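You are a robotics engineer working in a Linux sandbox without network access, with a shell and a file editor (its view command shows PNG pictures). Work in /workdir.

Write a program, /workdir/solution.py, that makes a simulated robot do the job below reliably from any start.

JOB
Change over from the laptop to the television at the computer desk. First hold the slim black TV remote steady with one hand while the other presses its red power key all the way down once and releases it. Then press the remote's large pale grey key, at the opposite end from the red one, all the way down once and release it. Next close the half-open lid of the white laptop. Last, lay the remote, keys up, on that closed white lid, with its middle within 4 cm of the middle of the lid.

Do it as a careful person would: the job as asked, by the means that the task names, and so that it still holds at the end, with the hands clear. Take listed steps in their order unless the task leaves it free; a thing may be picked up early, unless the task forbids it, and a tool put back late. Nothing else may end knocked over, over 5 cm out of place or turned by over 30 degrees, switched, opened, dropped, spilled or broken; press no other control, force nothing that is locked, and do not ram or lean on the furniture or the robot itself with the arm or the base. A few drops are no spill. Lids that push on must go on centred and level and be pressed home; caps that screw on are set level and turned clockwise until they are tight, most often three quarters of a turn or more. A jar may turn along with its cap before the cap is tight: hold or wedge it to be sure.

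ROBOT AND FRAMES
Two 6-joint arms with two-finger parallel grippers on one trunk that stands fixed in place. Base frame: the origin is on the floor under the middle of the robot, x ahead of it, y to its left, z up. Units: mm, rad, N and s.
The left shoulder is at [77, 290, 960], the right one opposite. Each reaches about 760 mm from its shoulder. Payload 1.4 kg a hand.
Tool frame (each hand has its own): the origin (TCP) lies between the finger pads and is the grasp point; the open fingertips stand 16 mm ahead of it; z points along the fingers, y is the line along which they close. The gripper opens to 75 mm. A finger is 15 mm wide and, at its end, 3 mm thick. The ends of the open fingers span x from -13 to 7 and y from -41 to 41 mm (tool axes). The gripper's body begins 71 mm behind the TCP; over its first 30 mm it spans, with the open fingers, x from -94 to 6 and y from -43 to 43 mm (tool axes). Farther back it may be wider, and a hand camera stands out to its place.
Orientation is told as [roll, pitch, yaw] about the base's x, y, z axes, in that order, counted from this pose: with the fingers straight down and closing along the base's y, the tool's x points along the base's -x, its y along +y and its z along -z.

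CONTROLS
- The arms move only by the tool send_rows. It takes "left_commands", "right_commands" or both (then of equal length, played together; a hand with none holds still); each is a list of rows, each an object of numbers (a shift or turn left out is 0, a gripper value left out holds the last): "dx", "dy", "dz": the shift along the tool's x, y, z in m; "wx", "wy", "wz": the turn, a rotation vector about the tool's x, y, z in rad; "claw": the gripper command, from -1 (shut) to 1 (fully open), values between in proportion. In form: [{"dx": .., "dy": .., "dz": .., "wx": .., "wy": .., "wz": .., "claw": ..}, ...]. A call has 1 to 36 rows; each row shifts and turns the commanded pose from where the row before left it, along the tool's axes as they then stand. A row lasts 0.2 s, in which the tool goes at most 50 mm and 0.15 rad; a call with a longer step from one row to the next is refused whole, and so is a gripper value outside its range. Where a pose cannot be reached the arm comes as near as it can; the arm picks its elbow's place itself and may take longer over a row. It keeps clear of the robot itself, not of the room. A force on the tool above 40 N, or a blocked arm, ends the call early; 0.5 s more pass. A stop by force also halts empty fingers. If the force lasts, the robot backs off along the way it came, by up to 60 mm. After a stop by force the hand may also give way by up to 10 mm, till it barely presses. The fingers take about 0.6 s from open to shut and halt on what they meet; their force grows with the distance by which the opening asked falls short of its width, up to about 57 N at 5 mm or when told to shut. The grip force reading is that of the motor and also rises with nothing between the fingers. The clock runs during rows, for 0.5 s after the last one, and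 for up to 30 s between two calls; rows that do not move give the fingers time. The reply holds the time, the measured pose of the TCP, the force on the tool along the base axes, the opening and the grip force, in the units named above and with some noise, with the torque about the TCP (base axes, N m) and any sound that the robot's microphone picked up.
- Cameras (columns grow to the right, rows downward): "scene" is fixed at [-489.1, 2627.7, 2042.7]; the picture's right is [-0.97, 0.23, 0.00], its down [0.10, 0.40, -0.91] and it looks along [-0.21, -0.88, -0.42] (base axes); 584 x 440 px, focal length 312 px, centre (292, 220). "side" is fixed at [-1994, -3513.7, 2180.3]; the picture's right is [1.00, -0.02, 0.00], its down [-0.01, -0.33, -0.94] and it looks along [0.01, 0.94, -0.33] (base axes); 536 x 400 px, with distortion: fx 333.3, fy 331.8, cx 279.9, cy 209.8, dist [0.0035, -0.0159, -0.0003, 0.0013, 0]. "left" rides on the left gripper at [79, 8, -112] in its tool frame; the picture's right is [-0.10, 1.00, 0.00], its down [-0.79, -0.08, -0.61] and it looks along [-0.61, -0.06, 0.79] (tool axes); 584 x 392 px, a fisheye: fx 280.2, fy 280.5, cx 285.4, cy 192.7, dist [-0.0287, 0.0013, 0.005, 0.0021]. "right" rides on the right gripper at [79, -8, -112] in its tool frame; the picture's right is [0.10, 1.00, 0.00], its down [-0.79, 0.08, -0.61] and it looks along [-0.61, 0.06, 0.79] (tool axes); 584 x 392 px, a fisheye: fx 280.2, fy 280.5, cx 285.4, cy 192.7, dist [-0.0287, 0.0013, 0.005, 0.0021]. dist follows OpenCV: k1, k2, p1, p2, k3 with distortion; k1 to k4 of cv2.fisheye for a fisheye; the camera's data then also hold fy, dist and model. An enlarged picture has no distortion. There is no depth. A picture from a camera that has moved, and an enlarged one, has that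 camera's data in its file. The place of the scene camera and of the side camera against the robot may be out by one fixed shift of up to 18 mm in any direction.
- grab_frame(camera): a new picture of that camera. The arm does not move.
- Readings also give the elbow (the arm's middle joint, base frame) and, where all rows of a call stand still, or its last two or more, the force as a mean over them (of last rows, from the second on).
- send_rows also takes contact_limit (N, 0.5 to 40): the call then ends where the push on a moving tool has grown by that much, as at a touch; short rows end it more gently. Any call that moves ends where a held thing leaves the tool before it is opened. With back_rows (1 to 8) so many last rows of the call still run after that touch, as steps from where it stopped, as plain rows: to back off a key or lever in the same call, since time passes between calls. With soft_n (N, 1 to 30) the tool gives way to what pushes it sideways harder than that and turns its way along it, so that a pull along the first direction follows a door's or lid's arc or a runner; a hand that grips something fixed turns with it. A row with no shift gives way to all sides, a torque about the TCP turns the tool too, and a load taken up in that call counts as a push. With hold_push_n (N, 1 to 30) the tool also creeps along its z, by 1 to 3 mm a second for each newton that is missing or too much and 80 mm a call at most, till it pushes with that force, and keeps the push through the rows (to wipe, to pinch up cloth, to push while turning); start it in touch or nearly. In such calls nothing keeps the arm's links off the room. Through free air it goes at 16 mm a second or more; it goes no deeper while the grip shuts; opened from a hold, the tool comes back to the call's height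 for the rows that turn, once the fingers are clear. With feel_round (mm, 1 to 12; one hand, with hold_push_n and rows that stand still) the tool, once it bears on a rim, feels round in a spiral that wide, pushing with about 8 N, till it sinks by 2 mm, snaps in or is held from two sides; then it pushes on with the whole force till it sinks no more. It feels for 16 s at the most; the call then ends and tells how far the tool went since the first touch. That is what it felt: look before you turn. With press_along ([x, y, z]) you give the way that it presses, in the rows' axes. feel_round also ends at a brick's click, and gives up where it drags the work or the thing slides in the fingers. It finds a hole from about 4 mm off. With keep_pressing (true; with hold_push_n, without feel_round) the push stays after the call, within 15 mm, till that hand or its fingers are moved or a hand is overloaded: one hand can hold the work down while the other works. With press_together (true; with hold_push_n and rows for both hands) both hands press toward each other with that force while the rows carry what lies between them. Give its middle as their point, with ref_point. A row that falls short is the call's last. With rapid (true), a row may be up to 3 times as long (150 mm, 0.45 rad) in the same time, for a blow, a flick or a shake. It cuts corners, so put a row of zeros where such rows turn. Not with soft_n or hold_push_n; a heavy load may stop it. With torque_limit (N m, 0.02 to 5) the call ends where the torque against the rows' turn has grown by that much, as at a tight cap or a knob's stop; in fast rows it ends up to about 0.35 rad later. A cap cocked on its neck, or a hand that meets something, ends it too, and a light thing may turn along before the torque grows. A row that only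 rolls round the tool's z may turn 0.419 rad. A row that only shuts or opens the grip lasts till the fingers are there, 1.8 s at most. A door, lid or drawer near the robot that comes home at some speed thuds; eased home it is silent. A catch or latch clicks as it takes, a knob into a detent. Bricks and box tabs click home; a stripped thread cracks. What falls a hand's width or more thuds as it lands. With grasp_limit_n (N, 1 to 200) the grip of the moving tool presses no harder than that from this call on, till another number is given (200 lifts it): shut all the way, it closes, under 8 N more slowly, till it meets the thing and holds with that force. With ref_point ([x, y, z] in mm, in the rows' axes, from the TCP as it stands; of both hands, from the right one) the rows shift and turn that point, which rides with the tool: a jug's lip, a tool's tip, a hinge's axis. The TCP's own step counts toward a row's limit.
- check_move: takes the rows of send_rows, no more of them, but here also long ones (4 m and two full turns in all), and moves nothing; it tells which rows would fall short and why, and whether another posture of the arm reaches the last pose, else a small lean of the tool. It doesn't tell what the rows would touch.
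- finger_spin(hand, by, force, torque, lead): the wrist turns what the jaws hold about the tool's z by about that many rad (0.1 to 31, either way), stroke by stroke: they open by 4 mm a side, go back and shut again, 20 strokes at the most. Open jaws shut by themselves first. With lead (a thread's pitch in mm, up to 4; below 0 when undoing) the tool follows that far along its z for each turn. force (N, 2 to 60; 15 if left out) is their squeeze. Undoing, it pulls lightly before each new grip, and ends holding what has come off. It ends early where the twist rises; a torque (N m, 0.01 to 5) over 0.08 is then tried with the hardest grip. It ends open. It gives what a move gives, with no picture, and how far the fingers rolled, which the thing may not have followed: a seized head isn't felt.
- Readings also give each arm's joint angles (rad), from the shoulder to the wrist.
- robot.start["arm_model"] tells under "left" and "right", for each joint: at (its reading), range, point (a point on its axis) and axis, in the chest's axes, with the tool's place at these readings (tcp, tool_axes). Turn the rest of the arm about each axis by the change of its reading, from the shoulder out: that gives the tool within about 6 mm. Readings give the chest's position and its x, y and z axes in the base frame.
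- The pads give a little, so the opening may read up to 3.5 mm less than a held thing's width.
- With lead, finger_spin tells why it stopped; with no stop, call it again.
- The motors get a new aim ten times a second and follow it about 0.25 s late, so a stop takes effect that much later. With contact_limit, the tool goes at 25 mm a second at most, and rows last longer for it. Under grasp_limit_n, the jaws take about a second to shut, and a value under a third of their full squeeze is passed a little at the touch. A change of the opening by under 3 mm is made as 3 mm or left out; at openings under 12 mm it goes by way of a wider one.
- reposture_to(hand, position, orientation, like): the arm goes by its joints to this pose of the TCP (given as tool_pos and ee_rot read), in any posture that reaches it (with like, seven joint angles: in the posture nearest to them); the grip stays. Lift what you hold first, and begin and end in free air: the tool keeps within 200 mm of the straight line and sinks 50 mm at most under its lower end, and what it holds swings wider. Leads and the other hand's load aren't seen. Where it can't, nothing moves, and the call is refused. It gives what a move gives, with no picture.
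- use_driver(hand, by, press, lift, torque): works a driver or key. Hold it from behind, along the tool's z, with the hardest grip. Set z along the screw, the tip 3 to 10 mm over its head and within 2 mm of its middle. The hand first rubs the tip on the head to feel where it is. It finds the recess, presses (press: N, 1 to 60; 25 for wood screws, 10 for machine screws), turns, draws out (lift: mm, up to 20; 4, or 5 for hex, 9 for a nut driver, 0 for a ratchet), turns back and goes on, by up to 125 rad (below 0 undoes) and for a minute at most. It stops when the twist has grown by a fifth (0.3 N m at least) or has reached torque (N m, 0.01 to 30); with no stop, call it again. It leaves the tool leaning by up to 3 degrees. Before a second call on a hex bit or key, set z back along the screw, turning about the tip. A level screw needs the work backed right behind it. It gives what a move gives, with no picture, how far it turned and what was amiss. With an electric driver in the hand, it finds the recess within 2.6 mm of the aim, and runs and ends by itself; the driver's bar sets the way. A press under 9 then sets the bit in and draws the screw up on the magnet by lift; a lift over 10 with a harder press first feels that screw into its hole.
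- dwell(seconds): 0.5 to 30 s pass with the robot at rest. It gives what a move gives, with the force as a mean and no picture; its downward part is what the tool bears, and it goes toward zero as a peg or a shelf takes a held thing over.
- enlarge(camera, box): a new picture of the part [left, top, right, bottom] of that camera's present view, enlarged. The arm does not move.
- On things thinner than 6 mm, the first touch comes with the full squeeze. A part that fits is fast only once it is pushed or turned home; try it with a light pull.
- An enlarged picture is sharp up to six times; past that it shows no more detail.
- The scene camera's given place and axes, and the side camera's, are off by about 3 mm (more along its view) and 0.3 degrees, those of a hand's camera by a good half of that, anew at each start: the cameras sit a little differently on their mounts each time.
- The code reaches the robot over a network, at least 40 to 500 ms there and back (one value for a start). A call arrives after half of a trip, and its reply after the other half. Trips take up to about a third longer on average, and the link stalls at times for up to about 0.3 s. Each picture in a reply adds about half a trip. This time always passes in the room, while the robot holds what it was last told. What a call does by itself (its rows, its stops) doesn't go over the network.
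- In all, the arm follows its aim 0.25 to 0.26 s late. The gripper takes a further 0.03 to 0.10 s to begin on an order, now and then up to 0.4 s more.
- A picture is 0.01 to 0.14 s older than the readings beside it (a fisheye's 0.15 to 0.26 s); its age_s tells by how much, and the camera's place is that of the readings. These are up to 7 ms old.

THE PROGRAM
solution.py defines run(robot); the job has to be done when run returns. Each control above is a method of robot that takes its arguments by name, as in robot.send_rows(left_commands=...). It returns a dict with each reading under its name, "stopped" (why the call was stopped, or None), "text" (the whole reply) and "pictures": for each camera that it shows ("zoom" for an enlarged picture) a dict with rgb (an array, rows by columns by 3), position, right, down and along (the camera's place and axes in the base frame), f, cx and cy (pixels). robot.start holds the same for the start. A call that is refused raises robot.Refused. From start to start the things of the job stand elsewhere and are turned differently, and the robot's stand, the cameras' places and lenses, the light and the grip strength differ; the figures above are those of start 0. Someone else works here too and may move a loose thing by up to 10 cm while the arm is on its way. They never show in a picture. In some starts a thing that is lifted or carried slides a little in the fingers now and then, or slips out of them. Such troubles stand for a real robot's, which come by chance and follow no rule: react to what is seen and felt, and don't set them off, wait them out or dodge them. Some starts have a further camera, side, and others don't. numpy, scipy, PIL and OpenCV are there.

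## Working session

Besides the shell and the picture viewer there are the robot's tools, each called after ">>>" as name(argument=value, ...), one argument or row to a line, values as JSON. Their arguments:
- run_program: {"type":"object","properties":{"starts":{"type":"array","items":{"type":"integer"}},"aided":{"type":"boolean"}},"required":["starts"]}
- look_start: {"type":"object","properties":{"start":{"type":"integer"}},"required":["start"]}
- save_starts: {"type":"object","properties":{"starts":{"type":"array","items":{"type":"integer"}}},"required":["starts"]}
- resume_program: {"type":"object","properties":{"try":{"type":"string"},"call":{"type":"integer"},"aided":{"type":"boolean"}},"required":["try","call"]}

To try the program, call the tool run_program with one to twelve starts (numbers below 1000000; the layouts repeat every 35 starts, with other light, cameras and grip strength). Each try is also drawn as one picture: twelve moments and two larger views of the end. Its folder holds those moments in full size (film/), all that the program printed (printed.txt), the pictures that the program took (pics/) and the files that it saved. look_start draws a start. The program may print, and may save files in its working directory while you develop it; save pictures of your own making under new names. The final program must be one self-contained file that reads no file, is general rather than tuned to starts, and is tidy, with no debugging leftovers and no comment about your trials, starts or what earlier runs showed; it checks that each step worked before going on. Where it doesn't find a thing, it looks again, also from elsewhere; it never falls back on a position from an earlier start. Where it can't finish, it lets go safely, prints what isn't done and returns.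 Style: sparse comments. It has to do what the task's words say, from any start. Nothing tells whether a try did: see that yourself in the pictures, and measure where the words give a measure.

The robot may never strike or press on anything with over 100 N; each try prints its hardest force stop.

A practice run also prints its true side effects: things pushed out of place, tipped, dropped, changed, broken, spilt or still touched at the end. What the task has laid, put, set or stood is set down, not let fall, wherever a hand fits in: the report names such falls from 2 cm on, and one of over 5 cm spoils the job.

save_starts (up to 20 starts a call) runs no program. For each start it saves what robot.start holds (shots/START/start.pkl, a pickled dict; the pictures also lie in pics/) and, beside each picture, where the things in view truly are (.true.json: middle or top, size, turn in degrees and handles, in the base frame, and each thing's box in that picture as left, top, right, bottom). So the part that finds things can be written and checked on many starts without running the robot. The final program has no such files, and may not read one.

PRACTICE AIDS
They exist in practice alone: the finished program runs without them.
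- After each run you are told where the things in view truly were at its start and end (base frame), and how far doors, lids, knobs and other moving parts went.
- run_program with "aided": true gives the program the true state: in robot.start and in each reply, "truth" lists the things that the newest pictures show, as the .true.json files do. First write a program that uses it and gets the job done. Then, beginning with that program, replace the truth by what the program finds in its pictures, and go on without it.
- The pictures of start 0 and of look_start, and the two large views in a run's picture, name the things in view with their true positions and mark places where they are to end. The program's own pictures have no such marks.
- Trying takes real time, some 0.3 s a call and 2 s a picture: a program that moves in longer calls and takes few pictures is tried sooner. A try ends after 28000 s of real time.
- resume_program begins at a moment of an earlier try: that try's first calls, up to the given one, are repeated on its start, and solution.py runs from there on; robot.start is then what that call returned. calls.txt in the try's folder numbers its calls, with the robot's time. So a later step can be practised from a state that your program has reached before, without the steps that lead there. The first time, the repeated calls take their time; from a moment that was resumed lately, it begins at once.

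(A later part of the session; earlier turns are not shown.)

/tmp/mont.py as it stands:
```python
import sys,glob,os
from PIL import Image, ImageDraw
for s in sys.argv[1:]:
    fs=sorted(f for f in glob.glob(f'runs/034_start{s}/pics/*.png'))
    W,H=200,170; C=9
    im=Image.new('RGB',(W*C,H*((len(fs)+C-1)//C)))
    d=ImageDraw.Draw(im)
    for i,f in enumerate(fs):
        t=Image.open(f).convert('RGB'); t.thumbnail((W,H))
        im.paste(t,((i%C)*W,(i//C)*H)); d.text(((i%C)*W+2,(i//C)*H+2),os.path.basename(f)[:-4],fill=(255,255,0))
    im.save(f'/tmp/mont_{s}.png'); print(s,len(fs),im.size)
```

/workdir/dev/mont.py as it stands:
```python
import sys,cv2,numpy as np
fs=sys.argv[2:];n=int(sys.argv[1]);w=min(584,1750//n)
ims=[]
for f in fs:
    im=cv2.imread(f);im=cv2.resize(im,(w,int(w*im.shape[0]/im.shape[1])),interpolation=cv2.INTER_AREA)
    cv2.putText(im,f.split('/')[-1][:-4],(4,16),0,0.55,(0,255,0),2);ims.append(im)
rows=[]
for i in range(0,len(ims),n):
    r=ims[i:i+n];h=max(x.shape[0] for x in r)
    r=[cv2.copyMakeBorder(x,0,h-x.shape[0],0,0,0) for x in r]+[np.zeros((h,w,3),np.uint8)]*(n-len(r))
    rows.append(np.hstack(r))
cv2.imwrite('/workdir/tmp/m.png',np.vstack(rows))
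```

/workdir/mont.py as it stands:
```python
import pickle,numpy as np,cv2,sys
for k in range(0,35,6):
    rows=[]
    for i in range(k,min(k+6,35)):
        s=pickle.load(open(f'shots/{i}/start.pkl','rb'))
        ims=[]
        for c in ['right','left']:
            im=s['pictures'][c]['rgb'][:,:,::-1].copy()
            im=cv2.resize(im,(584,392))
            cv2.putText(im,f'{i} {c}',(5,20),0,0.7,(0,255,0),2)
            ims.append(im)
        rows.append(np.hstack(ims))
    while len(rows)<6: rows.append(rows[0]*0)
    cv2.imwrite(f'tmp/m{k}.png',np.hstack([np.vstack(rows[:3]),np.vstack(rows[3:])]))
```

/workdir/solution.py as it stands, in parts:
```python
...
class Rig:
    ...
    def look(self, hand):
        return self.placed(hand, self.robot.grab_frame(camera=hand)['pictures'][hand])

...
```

>>> run_program(
  starts=[1050,1053,1055,1058,1059,1062,1065,1066,1068,1078,1083,1105],
)

```text
start 1050: the program ran to its end; ended at 288 s after 156 calls; force stops 0; side effects: none; picture: runs/035_start1050/film.png
truly, at the start (base frame, mm): tv remote middle [459.0, -150.0, 751.0], turned 53.0 degrees; badge press middle [-4030.0, -210.0, 895.0], turned 90.0 degrees; tv remote power key middle [414.0, -116.0, 760.0], slid to -0.0 (shut 0.0, open 2.0); white laptop lid middle [516.0, 92.0, 823.0], turned to 44.7 degrees (shut 0.0, open 110.0); white laptop middle [485.0, 94.0, 745.0], turned -84.0 degrees
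truly, at the end (base frame, mm): tv remote middle [484.0, 94.0, 765.0], turned -91.0 degrees; badge press middle [-4030.0, -210.0, 895.0], turned 90.0 degrees; tv remote power key middle [540.0, 92.0, 775.0], slid to -0.0 (shut 0.0, open 2.0); tv remote source key middle [429.0, 95.0, 775.0], slid to -0.0 (shut 0.0, open 2.0); white laptop lid middle [486.0, 89.0, 754.0], turned to -0.0 degrees (shut 0.0, open 110.0); white laptop middle [485.0, 94.0, 745.0], turned -84.0 degrees; earbud case middle [510.0, 390.0, 760.0], turned -70.0 degrees; cracker middle [564.0, 400.0, 765.0], turned -74.0 degrees; cracker middle [564.0, 400.0, 757.0], turned -76.0 degrees; cracker middle [564.0, 400.0, 748.0], turned -78.0 degrees; cracker tray middle [563.0, 405.0, 752.0], turned -78.0 degrees
truly, parts that move: tv remote power key slides from 0 (shut) to 2 (open) mm: -0 at the start, -0 to 2 on the way, -0 at the end; white laptop lid turns from 0 (shut) to 110 (open) degrees: 44.7 at the start, -0 to 44.7 on the way, -0 at the end; tv remote source key slides from 0 (shut) to 2 (open) mm: -0 at the start, -0 to 2 on the way, -0 at the end; monitor power key slides from 0 (shut) to 2 (open) mm: -0 at the start, -0 to -0 on the way, -0 at the end

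start 1053: the program ran to its end; ended at 299 s after 157 calls; force stops 0; side effects: none; picture: runs/035_start1053/film.png
truly, at the start (base frame, mm): tv remote middle [562.0, -156.0, 751.0], turned 102.0 degrees; badge press middle [-3980.0, -210.0, 895.0], turned 90.0 degrees; white laptop lid middle [598.0, 75.0, 823.0], turned to 44.7 degrees (shut 0.0, open 110.0); white laptop middle [579.0, 99.0, 745.0], turned -131.0 degrees
truly, at the end (base frame, mm): tv remote middle [564.0, 93.0, 765.0], turned -66.0 degrees; badge press middle [-3980.0, -210.0, 895.0], turned 90.0 degrees; tv remote power key middle [615.0, 116.0, 775.0], slid to -0.0 (shut 0.0, open 2.0); tv remote source key middle [514.0, 70.0, 775.0], slid to -0.0 (shut 0.0, open 2.0); white laptop lid middle [576.0, 95.0, 754.0], turned to -0.0 degrees (shut 0.0, open 110.0); white laptop middle [579.0, 99.0, 745.0], turned -131.0 degrees; earbud case middle [560.0, 390.0, 760.0], turned -70.0 degrees
truly, parts that move: white laptop lid turns from 0 (shut) to 110 (open) degrees: 44.7 at the start, -0 to 44.7 on the way, -0 at the end; tv remote power key slides from 0 (shut) to 2 (open) mm: -0 at the start, -0 to 1.9 on the way, -0 at the end; tv remote source key slides from 0 (shut) to 2 (open) mm: -0 at the start, -0 to 2 on the way, -0 at the end; monitor power key slides from 0 (shut) to 2 (open) mm: -0 at the start, -0 to -0 on the way, -0 at the end
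Not done as asked: the red key clicked more than once.

start 1055: the program ran to its end; ended at 274 s after 160 calls; force stops 0; side effects: none; picture: runs/035_start1055/film.png
truly, at the start (base frame, mm): tv remote middle [607.0, -172.0, 751.0], turned 106.0 degrees; badge press middle [-3980.0, -210.0, 895.0], turned 90.0 degrees; white laptop lid middle [608.0, 219.0, 823.0], turned to 44.7 degrees (shut 0.0, open 110.0); white laptop middle [603.0, 189.0, 745.0], turned 0.0 degrees; earbud case middle [560.0, 390.0, 760.0], turned -70.0 degrees
truly, at the end (base frame, mm): tv remote middle [601.0, 191.0, 765.0], turned -166.0 degrees; badge press middle [-3980.0, -210.0, 895.0], turned 90.0 degrees; tv remote power key middle [614.0, 137.0, 775.0], slid to -0.0 (shut 0.0, open 2.0); tv remote source key middle [588.0, 244.0, 775.0], slid to -0.0 (shut 0.0, open 2.0); white laptop lid middle [608.0, 189.0, 754.0], turned to -0.0 degrees (shut 0.0, open 110.0); white laptop middle [603.0, 189.0, 745.0], turned 0.0 degrees; earbud case middle [560.0, 390.0, 760.0], turned -70.0 degrees
truly, parts that move: white laptop lid turns from 0 (shut) to 110 (open) degrees: 44.7 at the start, -0 to 44.7 on the way, -0 at the end; tv remote power key slides from 0 (shut) to 2 (open) mm: -0 at the start, -0 to 2 on the way, -0 at the end; tv remote source key slides from 0 (shut) to 2 (open) mm: -0 at the start, -0 to 2 on the way, -0 at the end

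start 1058: the program ran to its end; ended at 400 s after 193 calls; force stops 0; side effects: none; picture: runs/035_start1058/film.png
truly, at the start (base frame, mm): tv remote middle [296.0, -87.0, 751.0], turned 18.0 degrees; badge press middle [-2964.0, 3089.0, 895.0], turned 45.0 degrees; tv remote power key middle [279.0, -34.0, 760.0], slid to -0.0 (shut 0.0, open 2.0); tv remote source key middle [313.0, -139.0, 760.0], slid to -0.0 (shut 0.0, open 2.0); white laptop lid middle [483.0, 159.0, 823.0], turned to 44.7 degrees (shut 0.0, open 110.0); white laptop middle [498.0, 132.0, 745.0], turned 39.0 degrees; black bottle cap middle [422.0, -269.0, 981.0], turned -45.0 degrees; clear sports bottle middle [422.0, -269.0, 856.0], turned -45.0 degrees; grey mouse pad middle [306.0, -218.0, 741.0], turned -47.0 degrees; computer mouse middle [269.0, -269.0, 760.0], turned -45.0 degrees; monitor power key middle [537.0, -301.0, 806.0], slid to -0.0 (shut 0.0, open 2.0); black charger middle [497.0, -298.0, 756.0], turned -35.0 degrees; small grey cup middle [492.0, -421.0, 765.0], turned -45.0 degrees; tied charging lead middle [591.0, -308.0, 751.0], turned 41.0 degrees; monitor middle [740.0, -120.0, 943.0], turned -133.0 degrees
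truly, at the end (base frame, mm): tv remote middle [502.0, 136.0, 765.0], turned 120.0 degrees; badge press middle [-2964.0, 3089.0, 895.0], turned 45.0 degrees; tv remote power key middle [454.0, 108.0, 775.0], slid to -0.0 (shut 0.0, open 2.0); tv remote source key middle [550.0, 163.0, 775.0], slid to -0.0 (shut 0.0, open 2.0); white laptop lid middle [502.0, 136.0, 754.0], turned to -0.0 degrees (shut 0.0, open 110.0); white laptop middle [499.0, 132.0, 745.0], turned 39.0 degrees; black bottle cap middle [422.0, -269.0, 981.0], turned -45.0 degrees; clear sports bottle middle [422.0, -269.0, 856.0], turned -45.0 degrees; computer mouse middle [269.0, -269.0, 760.0], turned -45.0 degrees; grey mouse pad middle [306.0, -219.0, 741.0], turned -47.0 degrees; black charger middle [497.0, -298.0, 756.0], turned -35.0 degrees; small grey cup middle [492.0, -421.0, 765.0], turned -45.0 degrees; crumpled tissue middle [290.0, -597.0, 746.0], its own corners [[189.0, -529.0, 744.0], [252.0, -709.0, 740.0], [393.0, -662.0, 742.0], [328.0, -484.0, 750.0]], 97% lying open
truly, parts that move: tv remote power key slides from 0 (shut) to 2 (open) mm: -0 at the start, -0 to 2 on the way, -0 at the end; tv remote source key slides from 0 (shut) to 2 (open) mm: -0 at the start, -0 to 2 on the way, -0 at the end; white laptop lid turns from 0 (shut) to 110 (open) degrees: 44.7 at the start, -0 to 44.7 on the way, -0 at the end; monitor power key slides from 0 (shut) to 2 (open) mm: -0 at the start, -0 to -0 on the way, -0 at the end

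start 1059: the program ran to its end; ended at 338 s after 160 calls; force stops 0; side effects: none; picture: runs/035_start1059/film.png
truly, at the start (base frame, mm): tv remote middle [611.0, -117.0, 751.0], turned 36.0 degrees; badge press middle [-3930.0, -60.0, 895.0], turned 90.0 degrees; white laptop lid middle [613.0, 227.0, 823.0], turned to 44.7 degrees (shut 0.0, open 110.0); white laptop middle [612.0, 196.0, 745.0], turned 7.0 degrees
truly, at the end (base frame, mm): tv remote middle [609.0, 189.0, 765.0], turned 14.0 degrees; badge press middle [-3930.0, -60.0, 895.0], turned 90.0 degrees; tv remote power key middle [596.0, 243.0, 775.0], slid to -0.0 (shut 0.0, open 2.0); tv remote source key middle [622.0, 135.0, 775.0], slid to -0.0 (shut 0.0, open 2.0); white laptop lid middle [617.0, 197.0, 754.0], turned to -0.0 degrees (shut 0.0, open 110.0); white laptop middle [612.0, 196.0, 745.0], turned 8.0 degrees
truly, parts that move: white laptop lid turns from 0 (shut) to 110 (open) degrees: 44.7 at the start, -0 to 44.7 on the way, -0 at the end; tv remote power key slides from 0 (shut) to 2 (open) mm: -0 at the start, -0 to 2 on the way, -0 at the end; tv remote source key slides from 0 (shut) to 2 (open) mm: -0 at the start, -0 to 2 on the way, -0 at the end

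start 1062: the program ran to its end; ended at 323 s after 189 calls; force stops 0; side effects: none; picture: runs/035_start1062/film.png
truly, at the start (base frame, mm): tv remote middle [620.0, -111.0, 751.0], turned 116.0 degrees; badge press middle [-3930.0, -160.0, 895.0], turned 90.0 degrees; white laptop lid middle [610.0, 159.0, 823.0], turned to 44.7 degrees (shut 0.0, open 110.0); white laptop middle [623.0, 131.0, 745.0], turned 33.0 degrees
truly, at the end (base frame, mm): tv remote middle [630.0, 124.0, 765.0], turned -47.0 degrees; badge press middle [-3930.0, -160.0, 895.0], turned 90.0 degrees; tv remote power key middle [671.0, 163.0, 775.0], slid to -0.0 (shut 0.0, open 2.0); tv remote source key middle [590.0, 86.0, 775.0], slid to -0.0 (shut 0.0, open 2.0); white laptop lid middle [627.0, 134.0, 754.0], turned to -0.0 degrees (shut 0.0, open 110.0); white laptop middle [623.0, 131.0, 745.0], turned 34.0 degrees
truly, parts that move: white laptop lid turns from 0 (shut) to 110 (open) degrees: 44.7 at the start, -0 to 44.7 on the way, -0 at the end; tv remote power key slides from 0 (shut) to 2 (open) mm: -0 at the start, -0 to 2 on the way, -0 at the end; tv remote source key slides from 0 (shut) to 2 (open) mm: -0 at the start, -0 to 2 on the way, -0 at the end

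start 1065: the program ran to its end; ended at 372 s after 173 calls; force stops 0; side effects: none; picture: runs/035_start1065/film.png
truly, at the start (base frame, mm): tv remote middle [544.0, -168.0, 751.0], turned 133.0 degrees; badge press middle [-3980.0, -210.0, 895.0], turned 90.0 degrees; white laptop lid middle [507.0, 146.0, 823.0], turned to 44.7 degrees (shut 0.0, open 110.0); white laptop middle [537.0, 142.0, 745.0], turned 91.0 degrees
truly, at the end (base frame, mm): tv remote middle [535.0, 145.0, 765.0], turned -57.0 degrees; badge press middle [-3980.0, -210.0, 895.0], turned 90.0 degrees; tv remote power key middle [581.0, 176.0, 775.0], slid to -0.0 (shut 0.0, open 2.0); tv remote source key middle [489.0, 115.0, 775.0], slid to -0.0 (shut 0.0, open 2.0); white laptop lid middle [536.0, 147.0, 754.0], turned to -0.0 degrees (shut 0.0, open 110.0); white laptop middle [537.0, 142.0, 745.0], turned 91.0 degrees; earbud case middle [560.0, 390.0, 760.0], turned -70.0 degrees
truly, parts that move: white laptop lid turns from 0 (shut) to 110 (open) degrees: 44.7 at the start, -0 to 44.7 on the way, -0 at the end; tv remote power key slides from 0 (shut) to 2 (open) mm: -0 at the start, -0 to 2 on the way, -0 at the end; tv remote source key slides from 0 (shut) to 2 (open) mm: -0 at the start, -0 to 2 on the way, -0 at the end

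start 1066: the program ran to its end; ended at 379 s after 162 calls; force stops 0; side effects: none; picture: runs/035_start1066/film.png
truly, at the start (base frame, mm): tv remote middle [379.0, -211.0, 751.0], turned 65.0 degrees; badge press middle [-2892.0, 3019.0, 895.0], turned 45.0 degrees; tv remote power key middle [328.0, -187.0, 760.0], slid to -0.0 (shut 0.0, open 2.0); tv remote source key middle [429.0, -234.0, 760.0], slid to -0.0 (shut 0.0, open 2.0); white laptop lid middle [532.0, -14.0, 823.0], turned to 44.7 degrees (shut 0.0, open 110.0); white laptop middle [556.0, 6.0, 745.0], turned 139.0 degrees; black bottle cap middle [492.0, -339.0, 981.0], turned -45.0 degrees; clear sports bottle middle [492.0, -339.0, 856.0], turned -45.0 degrees; computer mouse middle [339.0, -339.0, 760.0], turned -45.0 degrees; grey mouse pad middle [377.0, -289.0, 741.0], turned -48.0 degrees; black charger middle [567.0, -369.0, 756.0], turned -35.0 degrees; small grey cup middle [562.0, -491.0, 765.0], turned -45.0 degrees; tied charging lead middle [662.0, -379.0, 751.0], turned 41.0 degrees
truly, at the end (base frame, mm): tv remote middle [556.0, 12.0, 765.0], turned -154.0 degrees; badge press middle [-2892.0, 3019.0, 895.0], turned 45.0 degrees; tv remote power key middle [581.0, -39.0, 775.0], slid to -0.0 (shut 0.0, open 2.0); tv remote source key middle [532.0, 61.0, 775.0], slid to -0.0 (shut 0.0, open 2.0); white laptop lid middle [552.0, 9.0, 754.0], turned to -0.0 degrees (shut 0.0, open 110.0); white laptop middle [556.0, 6.0, 745.0], turned 139.0 degrees; black bottle cap middle [492.0, -340.0, 981.0], turned -45.0 degrees; clear sports bottle middle [492.0, -340.0, 856.0], turned -45.0 degrees; computer mouse middle [339.0, -340.0, 760.0],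 turned -45.0 degrees; grey mouse pad middle [377.0, -290.0, 741.0], turned -47.0 degrees; black charger middle [567.0, -369.0, 756.0], turned -35.0 degrees
truly, parts that move: tv remote power key slides from 0 (shut) to 2 (open) mm: -0 at the start, -0 to 2 on the way, -0 at the end; tv remote source key slides from 0 (shut) to 2 (open) mm: -0 at the start, -0 to 2 on the way, -0 at the end; white laptop lid turns from 0 (shut) to 110 (open) degrees: 44.7 at the start, -0 to 44.7 on the way, -0 at the end; monitor power key slides from 0 (shut) to 2 (open) mm: -0 at the start, -0 to -0 on the way, -0 at the end

start 1068: the program ran to its end; ended at 332 s after 159 calls; force stops 0; side effects: none; picture: runs/035_start1068/film.png
truly, at the start (base frame, mm): tv remote middle [563.0, -187.0, 751.0], turned 94.0 degrees; badge press middle [-3980.0, -210.0, 895.0], turned 90.0 degrees; white laptop lid middle [504.0, 100.0, 823.0], turned to 44.6 degrees (shut 0.0, open 110.0); white laptop middle [534.0, 96.0, 745.0], turned 93.0 degrees
truly, at the end (base frame, mm): tv remote middle [539.0, 95.0, 765.0], turned -69.0 degrees; badge press middle [-3980.0, -210.0, 895.0], turned 90.0 degrees; tv remote power key middle [591.0, 115.0, 775.0], slid to -0.0 (shut 0.0, open 2.0); tv remote source key middle [487.0, 75.0, 775.0], slid to -0.0 (shut 0.0, open 2.0); white laptop lid middle [533.0, 101.0, 754.0], turned to -0.0 degrees (shut 0.0, open 110.0); white laptop middle [534.0, 96.0, 745.0], turned 93.0 degrees; earbud case middle [560.0, 390.0, 760.0], turned -70.0 degrees
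truly, parts that move: white laptop lid turns from 0 (shut) to 110 (open) degrees: 44.6 at the start, -0 to 44.6 on the way, -0 at the end; tv remote power key slides from 0 (shut) to 2 (open) mm: -0 at the start, -0 to 2 on the way, -0 at the end; tv remote source key slides from 0 (shut) to 2 (open) mm: -0 at the start, -0 to 2 on the way, -0 at the end; monitor power key slides from 0 (shut) to 2 (open) mm: -0 at the start, -0 to -0 on the way, -0 at the end
Not done as asked: the red key clicked more than once.

start 1078: the program ran to its end; ended at 318 s after 154 calls; force stops 0; side effects: none; picture: runs/035_start1078/film.png
truly, at the start (base frame, mm): tv remote middle [502.0, -113.0, 751.0], turned 123.0 degrees; badge press middle [-4080.0, -160.0, 895.0], turned 90.0 degrees; tv remote power key middle [455.0, -144.0, 760.0], slid to -0.0 (shut 0.0, open 2.0); white laptop lid middle [511.0, 150.0, 823.0], turned to 44.7 degrees (shut 0.0, open 110.0); white laptop middle [481.0, 157.0, 745.0], turned -94.0 degrees; earbud case middle [460.0, 440.0, 760.0], turned -70.0 degrees; computer mouse middle [580.0, -250.0, 760.0], turned 0.0 degrees; cracker middle [514.0, 450.0, 765.0], turned -74.0 degrees
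truly, at the end (base frame, mm): tv remote middle [481.0, 157.0, 765.0], turned -158.0 degrees; badge press middle [-4080.0, -160.0, 895.0], turned 90.0 degrees; tv remote power key middle [502.0, 105.0, 775.0], slid to -0.0 (shut 0.0, open 2.0); tv remote source key middle [461.0, 208.0, 775.0], slid to -0.0 (shut 0.0, open 2.0); white laptop lid middle [481.0, 152.0, 754.0], turned to -0.0 degrees (shut 0.0, open 110.0); white laptop middle [481.0, 157.0, 745.0], turned -94.0 degrees; earbud case middle [460.0, 440.0, 760.0], turned -70.0 degrees; cracker middle [514.0, 450.0, 765.0], turned -74.0 degrees; cracker middle [514.0, 450.0, 757.0], turned -76.0 degrees; cracker middle [514.0, 450.0, 748.0], turned -78.0 degrees; cracker tray middle [513.0, 455.0, 752.0], turned -78.0 degrees; black bottle cap middle [688.0, -142.0, 981.0], turned 0.0 degrees; computer mouse middle [580.0, -250.0, 760.0], turned 0.0 degrees
truly, parts that move: tv remote power key slides from 0 (shut) to 2 (open) mm: -0 at the start, -0 to 2 on the way, -0 at the end; white laptop lid turns from 0 (shut) to 110 (open) degrees: 44.7 at the start, -0 to 44.7 on the way, -0 at the end; tv remote source key slides from 0 (shut) to 2 (open) mm: -0 at the start, -0 to 2 on the way, -0 at the end; monitor power key slides from 0 (shut) to 2 (open) mm: -0 at the start, -0 to -0 on the way, -0 at the end

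start 1083: the program ran to its end; ended at 278 s after 154 calls; force stops 0; side effects: none; picture: runs/035_start1083/film.png
truly, at the start (base frame, mm): tv remote middle [480.0, -212.0, 751.0], turned 27.0 degrees; badge press middle [-4080.0, -210.0, 895.0], turned 90.0 degrees; white laptop lid middle [531.0, 101.0, 823.0], turned to 44.7 degrees (shut 0.0, open 110.0); white laptop middle [501.0, 105.0, 745.0], turned -89.0 degrees; earbud case middle [460.0, 390.0, 760.0], turned -70.0 degrees; computer mouse middle [580.0, -300.0, 760.0], turned 0.0 degrees
truly, at the end (base frame, mm): tv remote middle [506.0, 106.0, 765.0], turned 166.0 degrees; badge press middle [-4080.0, -210.0, 895.0], turned 90.0 degrees; tv remote power key middle [492.0, 52.0, 775.0], slid to -0.0 (shut 0.0, open 2.0); tv remote source key middle [519.0, 160.0, 775.0], slid to -0.0 (shut 0.0, open 2.0); white laptop lid middle [501.0, 100.0, 754.0], turned to -0.0 degrees (shut 0.0, open 110.0); white laptop middle [501.0, 105.0, 745.0], turned -89.0 degrees; earbud case middle [460.0, 390.0, 760.0], turned -70.0 degrees; cracker middle [514.0, 400.0, 765.0], turned -74.0 degrees; cracker middle [514.0, 400.0, 757.0], turned -76.0 degrees; cracker middle [514.0, 400.0, 748.0], turned -78.0 degrees; cracker tray middle [513.0, 405.0, 752.0], turned -78.0 degrees; black bottle cap middle [688.0, -192.0, 981.0], turned 0.0 degrees; cracker middle [489.0, 517.0, 754.0], turned -78.0 degrees; computer mouse middle [580.0, -300.0, 760.0], turned 0.0 degrees
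truly, parts that move: white laptop lid turns from 0 (shut) to 110 (open) degrees: 44.7 at the start, -0 to 44.7 on the way, -0 at the end; tv remote power key slides from 0 (shut) to 2 (open) mm: -0 at the start, -0 to 2 on the way, -0 at the end; tv remote source key slides from 0 (shut) to 2 (open) mm: -0 at the start, -0 to 2 on the way, -0 at the end

start 1105: the program ran to its end; ended at 268 s after 148 calls; force stops 0; side effects: none; picture: runs/035_start1105/film.png
truly, at the start (base frame, mm): tv remote middle [331.0, -143.0, 751.0], turned 74.0 degrees; badge press middle [-2893.0, 3018.0, 895.0], turned 45.0 degrees; tv remote power key middle [277.0, -127.0, 760.0], slid to -0.0 (shut 0.0, open 2.0); tv remote source key middle [384.0, -158.0, 760.0], slid to -0.0 (shut 0.0, open 2.0); white laptop lid middle [550.0, 11.0, 823.0], turned to 44.7 degrees (shut 0.0, open 110.0); white laptop middle [578.0, 24.0, 745.0], turned 124.0 degrees; black bottle cap middle [492.0, -339.0, 981.0], turned -45.0 degrees; grey mouse pad middle [377.0, -289.0, 741.0], turned -47.0 degrees; computer mouse middle [340.0, -339.0, 760.0], turned -45.0 degrees; clear sports bottle middle [492.0, -339.0, 856.0], turned -45.0 degrees; black charger middle [567.0, -369.0, 756.0], turned -35.0 degrees
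truly, at the end (base frame, mm): tv remote middle [577.0, 33.0, 765.0], turned 141.0 degrees; badge press middle [-2893.0, 3018.0, 895.0], turned 45.0 degrees; tv remote power key middle [542.0, -11.0, 775.0], slid to -0.0 (shut 0.0, open 2.0); tv remote source key middle [612.0, 76.0, 775.0], slid to -0.0 (shut 0.0, open 2.0); white laptop lid middle [575.0, 27.0, 754.0], turned to -0.0 degrees (shut 0.0, open 110.0); white laptop middle [578.0, 24.0, 745.0], turned 124.0 degrees; black bottle cap middle [492.0, -339.0, 981.0], turned -45.0 degrees; clear sports bottle middle [492.0, -339.0, 856.0], turned -45.0 degrees; computer mouse middle [340.0, -339.0, 760.0], turned -45.0 degrees; grey mouse pad middle [377.0, -289.0, 741.0], turned -47.0 degrees; black charger middle [567.0, -369.0, 756.0], turned -35.0 degrees
truly, parts that move: tv remote power key slides from 0 (shut) to 2 (open) mm: -0 at the start, -0 to 2 on the way, -0 at the end; tv remote source key slides from 0 (shut) to 2 (open) mm: -0 at the start, -0 to 2 on the way, -0 at the end; white laptop lid turns from 0 (shut) to 110 (open) degrees: 44.7 at the start, -0 to 44.7 on the way, -0 at the end
```

```bash
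cd /workdir; cp solution.py tmp/solution_035.py; python3 /tmp/mont.py 2>/dev/null; sed -i 's/034_start/03[45]_start/' /tmp/mont.py; python3 /tmp/mont.py 1053 1068; for s in 1053 1068; do tr '\n' ';' < runs/035_start$s/calls.txt | sed 's/send_rows/R/g; s/enlarge/Z/g; s/grab_frame/G/g; s/ s / /g' | cut -c1-1800; echo; done; cat dev/rep.py; cat build.sh; cat dev/log.py
```

```text
1053 53 (1800, 1020)
1068 53 (1800, 1020)
1 1.6 R;2 1.7 G;3 1.9 Z;4 4.0 R;5 4.0 G;6 4.2 Z;7 9.6 R;8 12.2 R;9 12.3 G;10 12.5 Z;11 13.0 G;12 13.2 Z;13 15.0 R;14 16.4 R;15 16.5 G;16 16.7 G;17 18.6 R;18 20.1 R;19 20.1 G;20 20.3 G;21 25.4 R;22 25.5 Z;23 26.1 G;24 38.2 R;25 42.6 R;26 45.0 R;27 45.1 Z;28 47.3 R;29 48.3 R;30 48.4 Z;31 50.3 R;32 51.7 R;33 51.8 Z;34 53.6 R;35 53.7 Z;36 56.0 R;37 56.1 Z;38 58.5 R;39 58.6 Z;40 60.8 R;41 60.9 Z;42 62.4 R;43 63.6 R;44 64.9 R;45 66.1 R;46 67.3 R;47 67.4 Z;48 69.2 R;49 71.0 R;50 71.1 Z;51 86.8 R;52 95.0 R;53 96.0 R;54 97.6 R;55 97.7 Z;56 99.6 R;57 100.6 R;58 100.7 Z;59 102.8 R;60 104.2 R;61 104.2 Z;62 106.0 R;63 113.4 R;64 113.5 Z;65 115.3 R;66 115.4 Z;67 116.7 R;68 117.7 R;69 118.7 R;70 119.7 R;71 120.8 R;72 121.8 R;73 122.8 R;74 123.8 R;75 124.8 R;76 125.8 R;77 128.2 R;78 129.8 R;79 131.0 R;80 138.4 R;81 139.8 R;82 141.7 R;83 141.8 Z;84 150.5 R;85 153.1 R;86 160.0 R;87 160.1 Z;88 161.9 R;89 162.9 R;90 164.0 R;91 164.1 Z;92 165.5 R;93 166.5 R;94 167.5 R;95 168.5 R;96 169.5 R;97 170.5 R;98 171.5 R;99 172.5 R;100 173.5 R;101 174.6 R;102 177.0 R;103 178.7 R;104 179.9 R;105 186.1 R;106 189.3 R;107 191.0 R;108 191.1 G;109 191.3 G;110 196.1 R;111 201.8 R;112 201.9 G;113 209.9 R;114 215.5 R;115 221.1 R;116 226.8 R;117 228.4 R;118 230.4 R;119 236.0 R;120 239.2 R;121 239.3 G;122 239.5 G;123 240.8 Z;124 244.7 R;125 249.7 R;126 252.2 R;127 252.3 Z;128 254.5 R;129 254.6 Z;130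 256.6 R;131 258.5 R;132 258.6 Z;133 260.1 R;134 260.2 Z;135 262.5 R;136 262.6 Z;137 264.8 R;138 264.9 Z;139 267.0 R;140 267.1 Z;141 269.0 R;142 269.1 Z;143 270.8 R;144 272.0 R;145 273.4 R;146 274.8 R;147 274.9 Z;148 277.0 R;149 278.8 R;150 285.7 R;151 287.3 R;152 290.5 R;153 290.6 G;154 290.8 G;155 292.1 Z;156 295.7 R;157 298.9 R;

1 1.6 R;2 1.9 G;3 2.2 Z;4 4.4 R;5 4.7 G;6 5.0 Z;7 8.9 R;8 14.6 R;9 14.8 G;10 15.2 Z;11 15.9 G;12 16.3 Z;13 18.2 R;14 19.9 R;15 20.1 G;16 20.4 G;17 22.6 R;18 24.2 R;19 24.4 G;20 24.7 G;21 30.1 R;22 30.3 Z;23 30.9 G;24 43.9 R;25 47.9 R;26 50.4 R;27 50.7 Z;28 53.0 R;29 54.2 R;30 54.5 Z;31 56.8 R;32 58.3 R;33 58.5 Z;34 60.2 R;35 60.4 Z;36 63.2 R;37 63.4 Z;38 65.9 R;39 66.1 Z;40 68.7 R;41 68.9 Z;42 71.3 R;43 72.9 R;44 74.2 R;45 75.4 R;46 75.6 Z;47 77.6 R;48 79.6 R;49 79.8 Z;50 96.0 R;51 104.3 R;52 105.2 R;53 106.9 R;54 107.2 Z;55 109.5 R;56 109.7 Z;57 111.9 R;58 113.4 R;59 113.7 Z;60 115.5 R;61 123.1 R;62 123.4 Z;63 125.9 R;64 127.1 R;65 128.2 R;66 128.4 Z;67 129.9 R;68 131.1 R;69 132.2 R;70 133.4 R;71 134.5 R;72 135.6 R;73 136.7 R;74 137.9 R;75 139.0 R;76 141.5 R;77 143.3 R;78 144.6 R;79 152.2 R;80 153.7 R;81 155.7 R;82 155.9 Z;83 164.7 R;84 166.6 R;85 173.7 R;86 173.9 Z;87 175.9 R;88 176.1 Z;89 178.2 R;90 179.3 R;91 180.4 R;92 181.6 R;93 182.7 R;94 183.9 R;95 185.0 R;96 186.1 R;97 187.2 R;98 188.4 R;99 189.5 R;100 192.0 R;101 193.8 R;102 195.2 R;103 201.5 R;104 204.9 R;105 206.8 R;106 207.0 G;107 207.4 G;108 212.5 R;109 217.7 R;110 217.9 G;111 226.2 R;112 231.9 R;113 237.7 R;114 243.4 R;115 249.1 R;116 250.9 R;117 253.0 R;118 258.1 R;119 261.5 R;120 261.7 G;121 262.1 G;122 263.6 Z;123 267.7 R;124 272.9 R;125 275.0 R;126 275.2 Z;127 277.4 R;128 278.8 R;129 279.9 R;130 280.1 Z;131 282.4 R;132 283.5 R;133 285.0 R;134 285.2 Z;135 287.1 R;136 287.3 Z;137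 289.9 R;138 290.1 Z;139 293.0 R;140 293.2 Z;141 295.8 R;142 296.1 Z;143 298.5 R;144 298.8 Z;145 300.8 R;146 302.1 R;147 303.7 R;148 305.2 R;149 305.4 Z;150 307.9 R;151 309.7 R;152 317.2 R;153 318.9 R;154 322.3 R;155 322.6 G;156 322.9 G;157 324.5 Z;158 328.2 R;159 331.6 R;

"""Compact report of runs: clicks per press, sounds, stops, plans, least room."""
import sys,glob
src=open('/workdir/dev/audit.py').read();exec(src[:src.index("if __name__")])
for pat in sys.argv[1:]:
  for d in sorted(glob.glob('/workdir/runs/'+pat+'*')):
    run=d.split('/')[-1];L=pickle.load(open(d+'/log.pkl','rb'));o=[];n=0;c=0
    for name,kw,r in L:
        if name=='note':
            if kw=='plan': o.append('P%s%d%d'%(r['plan'][0][0],bool(r['plan'][2]),r['plan'][3]) if r['plan'] else 'NONE')
            if kw=='press': o.append('key%d@%d/%d'%(r['room'],r['tilt'],r['reach']))
            if kw=='down+': o.append('(%.0f %.0f %.0f)'%tuple(r['at']))
            if kw=='up': o.append('x%d'%(r['clicks']-c));c=r['clicks']
            if kw=='lid': o.append('lid'+r['hand'][0])
            if kw=='moved': o.append('mv%d/%d%%'%(r['far'],r['share']))
            if kw=='lay': o.append('lay'+(r['hand'] or '-')[0])
            if kw=='off': o.append('off%d'%r['off'])
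            if kw=='spot' and r['pose'] is None: o.append('?')
            if kw=='shape' and r['share']<62: o.append('%s%d%%'%(r['name'],r['share']))
            continue
        n+=name!='start';t=r.get('text','')
        if r.get('stopped'): o.append('[%d STOP %s]'%(n,r['stopped'][:40]))
        o+=['[%d %s]'%(n,l[7:]) for l in t.split('\n') if l.startswith('heard') and 'click' not in l]
        if 'out of reach' in t: o.append('[%d reach]'%n)
    low,out=audit(run);print(run,*o,'|',' '.join('%s%d'%(k[0],v) for k,v in low.items()),*out[:4],open(d+'/printed.txt').read().strip())
cd /workdir/dev; cat base.py cam.py remote.py laptop.py outline.py rig.py job.py "$@" log.py > ../solution.py

import pickle as _pk
class Logger:
    def __init__(s, robot):
        s.r = robot; s.Refused = robot.Refused; s.start = robot.start; s.log = []; s.T = {}
        s.add('start', {}, robot.start)
    def add(s, name, kw, r):
        d = {k: v for k, v in r.items() if k != 'pictures'}
        d['pics'] = {c: {k: v for k, v in p.items() if k != 'rgb'} for c, p in (r.get('pictures') or {}).items()}
        for t in r.get('truth') or []: s.T[t['name']] = t
        s.log.append((name, kw, d))
    def truths(s): return list(s.T.values())
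    def note(s, tag, **kw):
        s.log.append(('note', tag, kw))
    def __getattr__(s, name):
        f = getattr(s.r, name)
        def g(**kw):
            r = f(**kw); s.add(name, kw, r); return r
        return g
    def save(s):
        _pk.dump(s.log, open('log.pkl', 'wb'))
_run = run
def run(robot):
    lg = Logger(robot)
    try:
        _run(lg)
    finally:
        lg.save()
```

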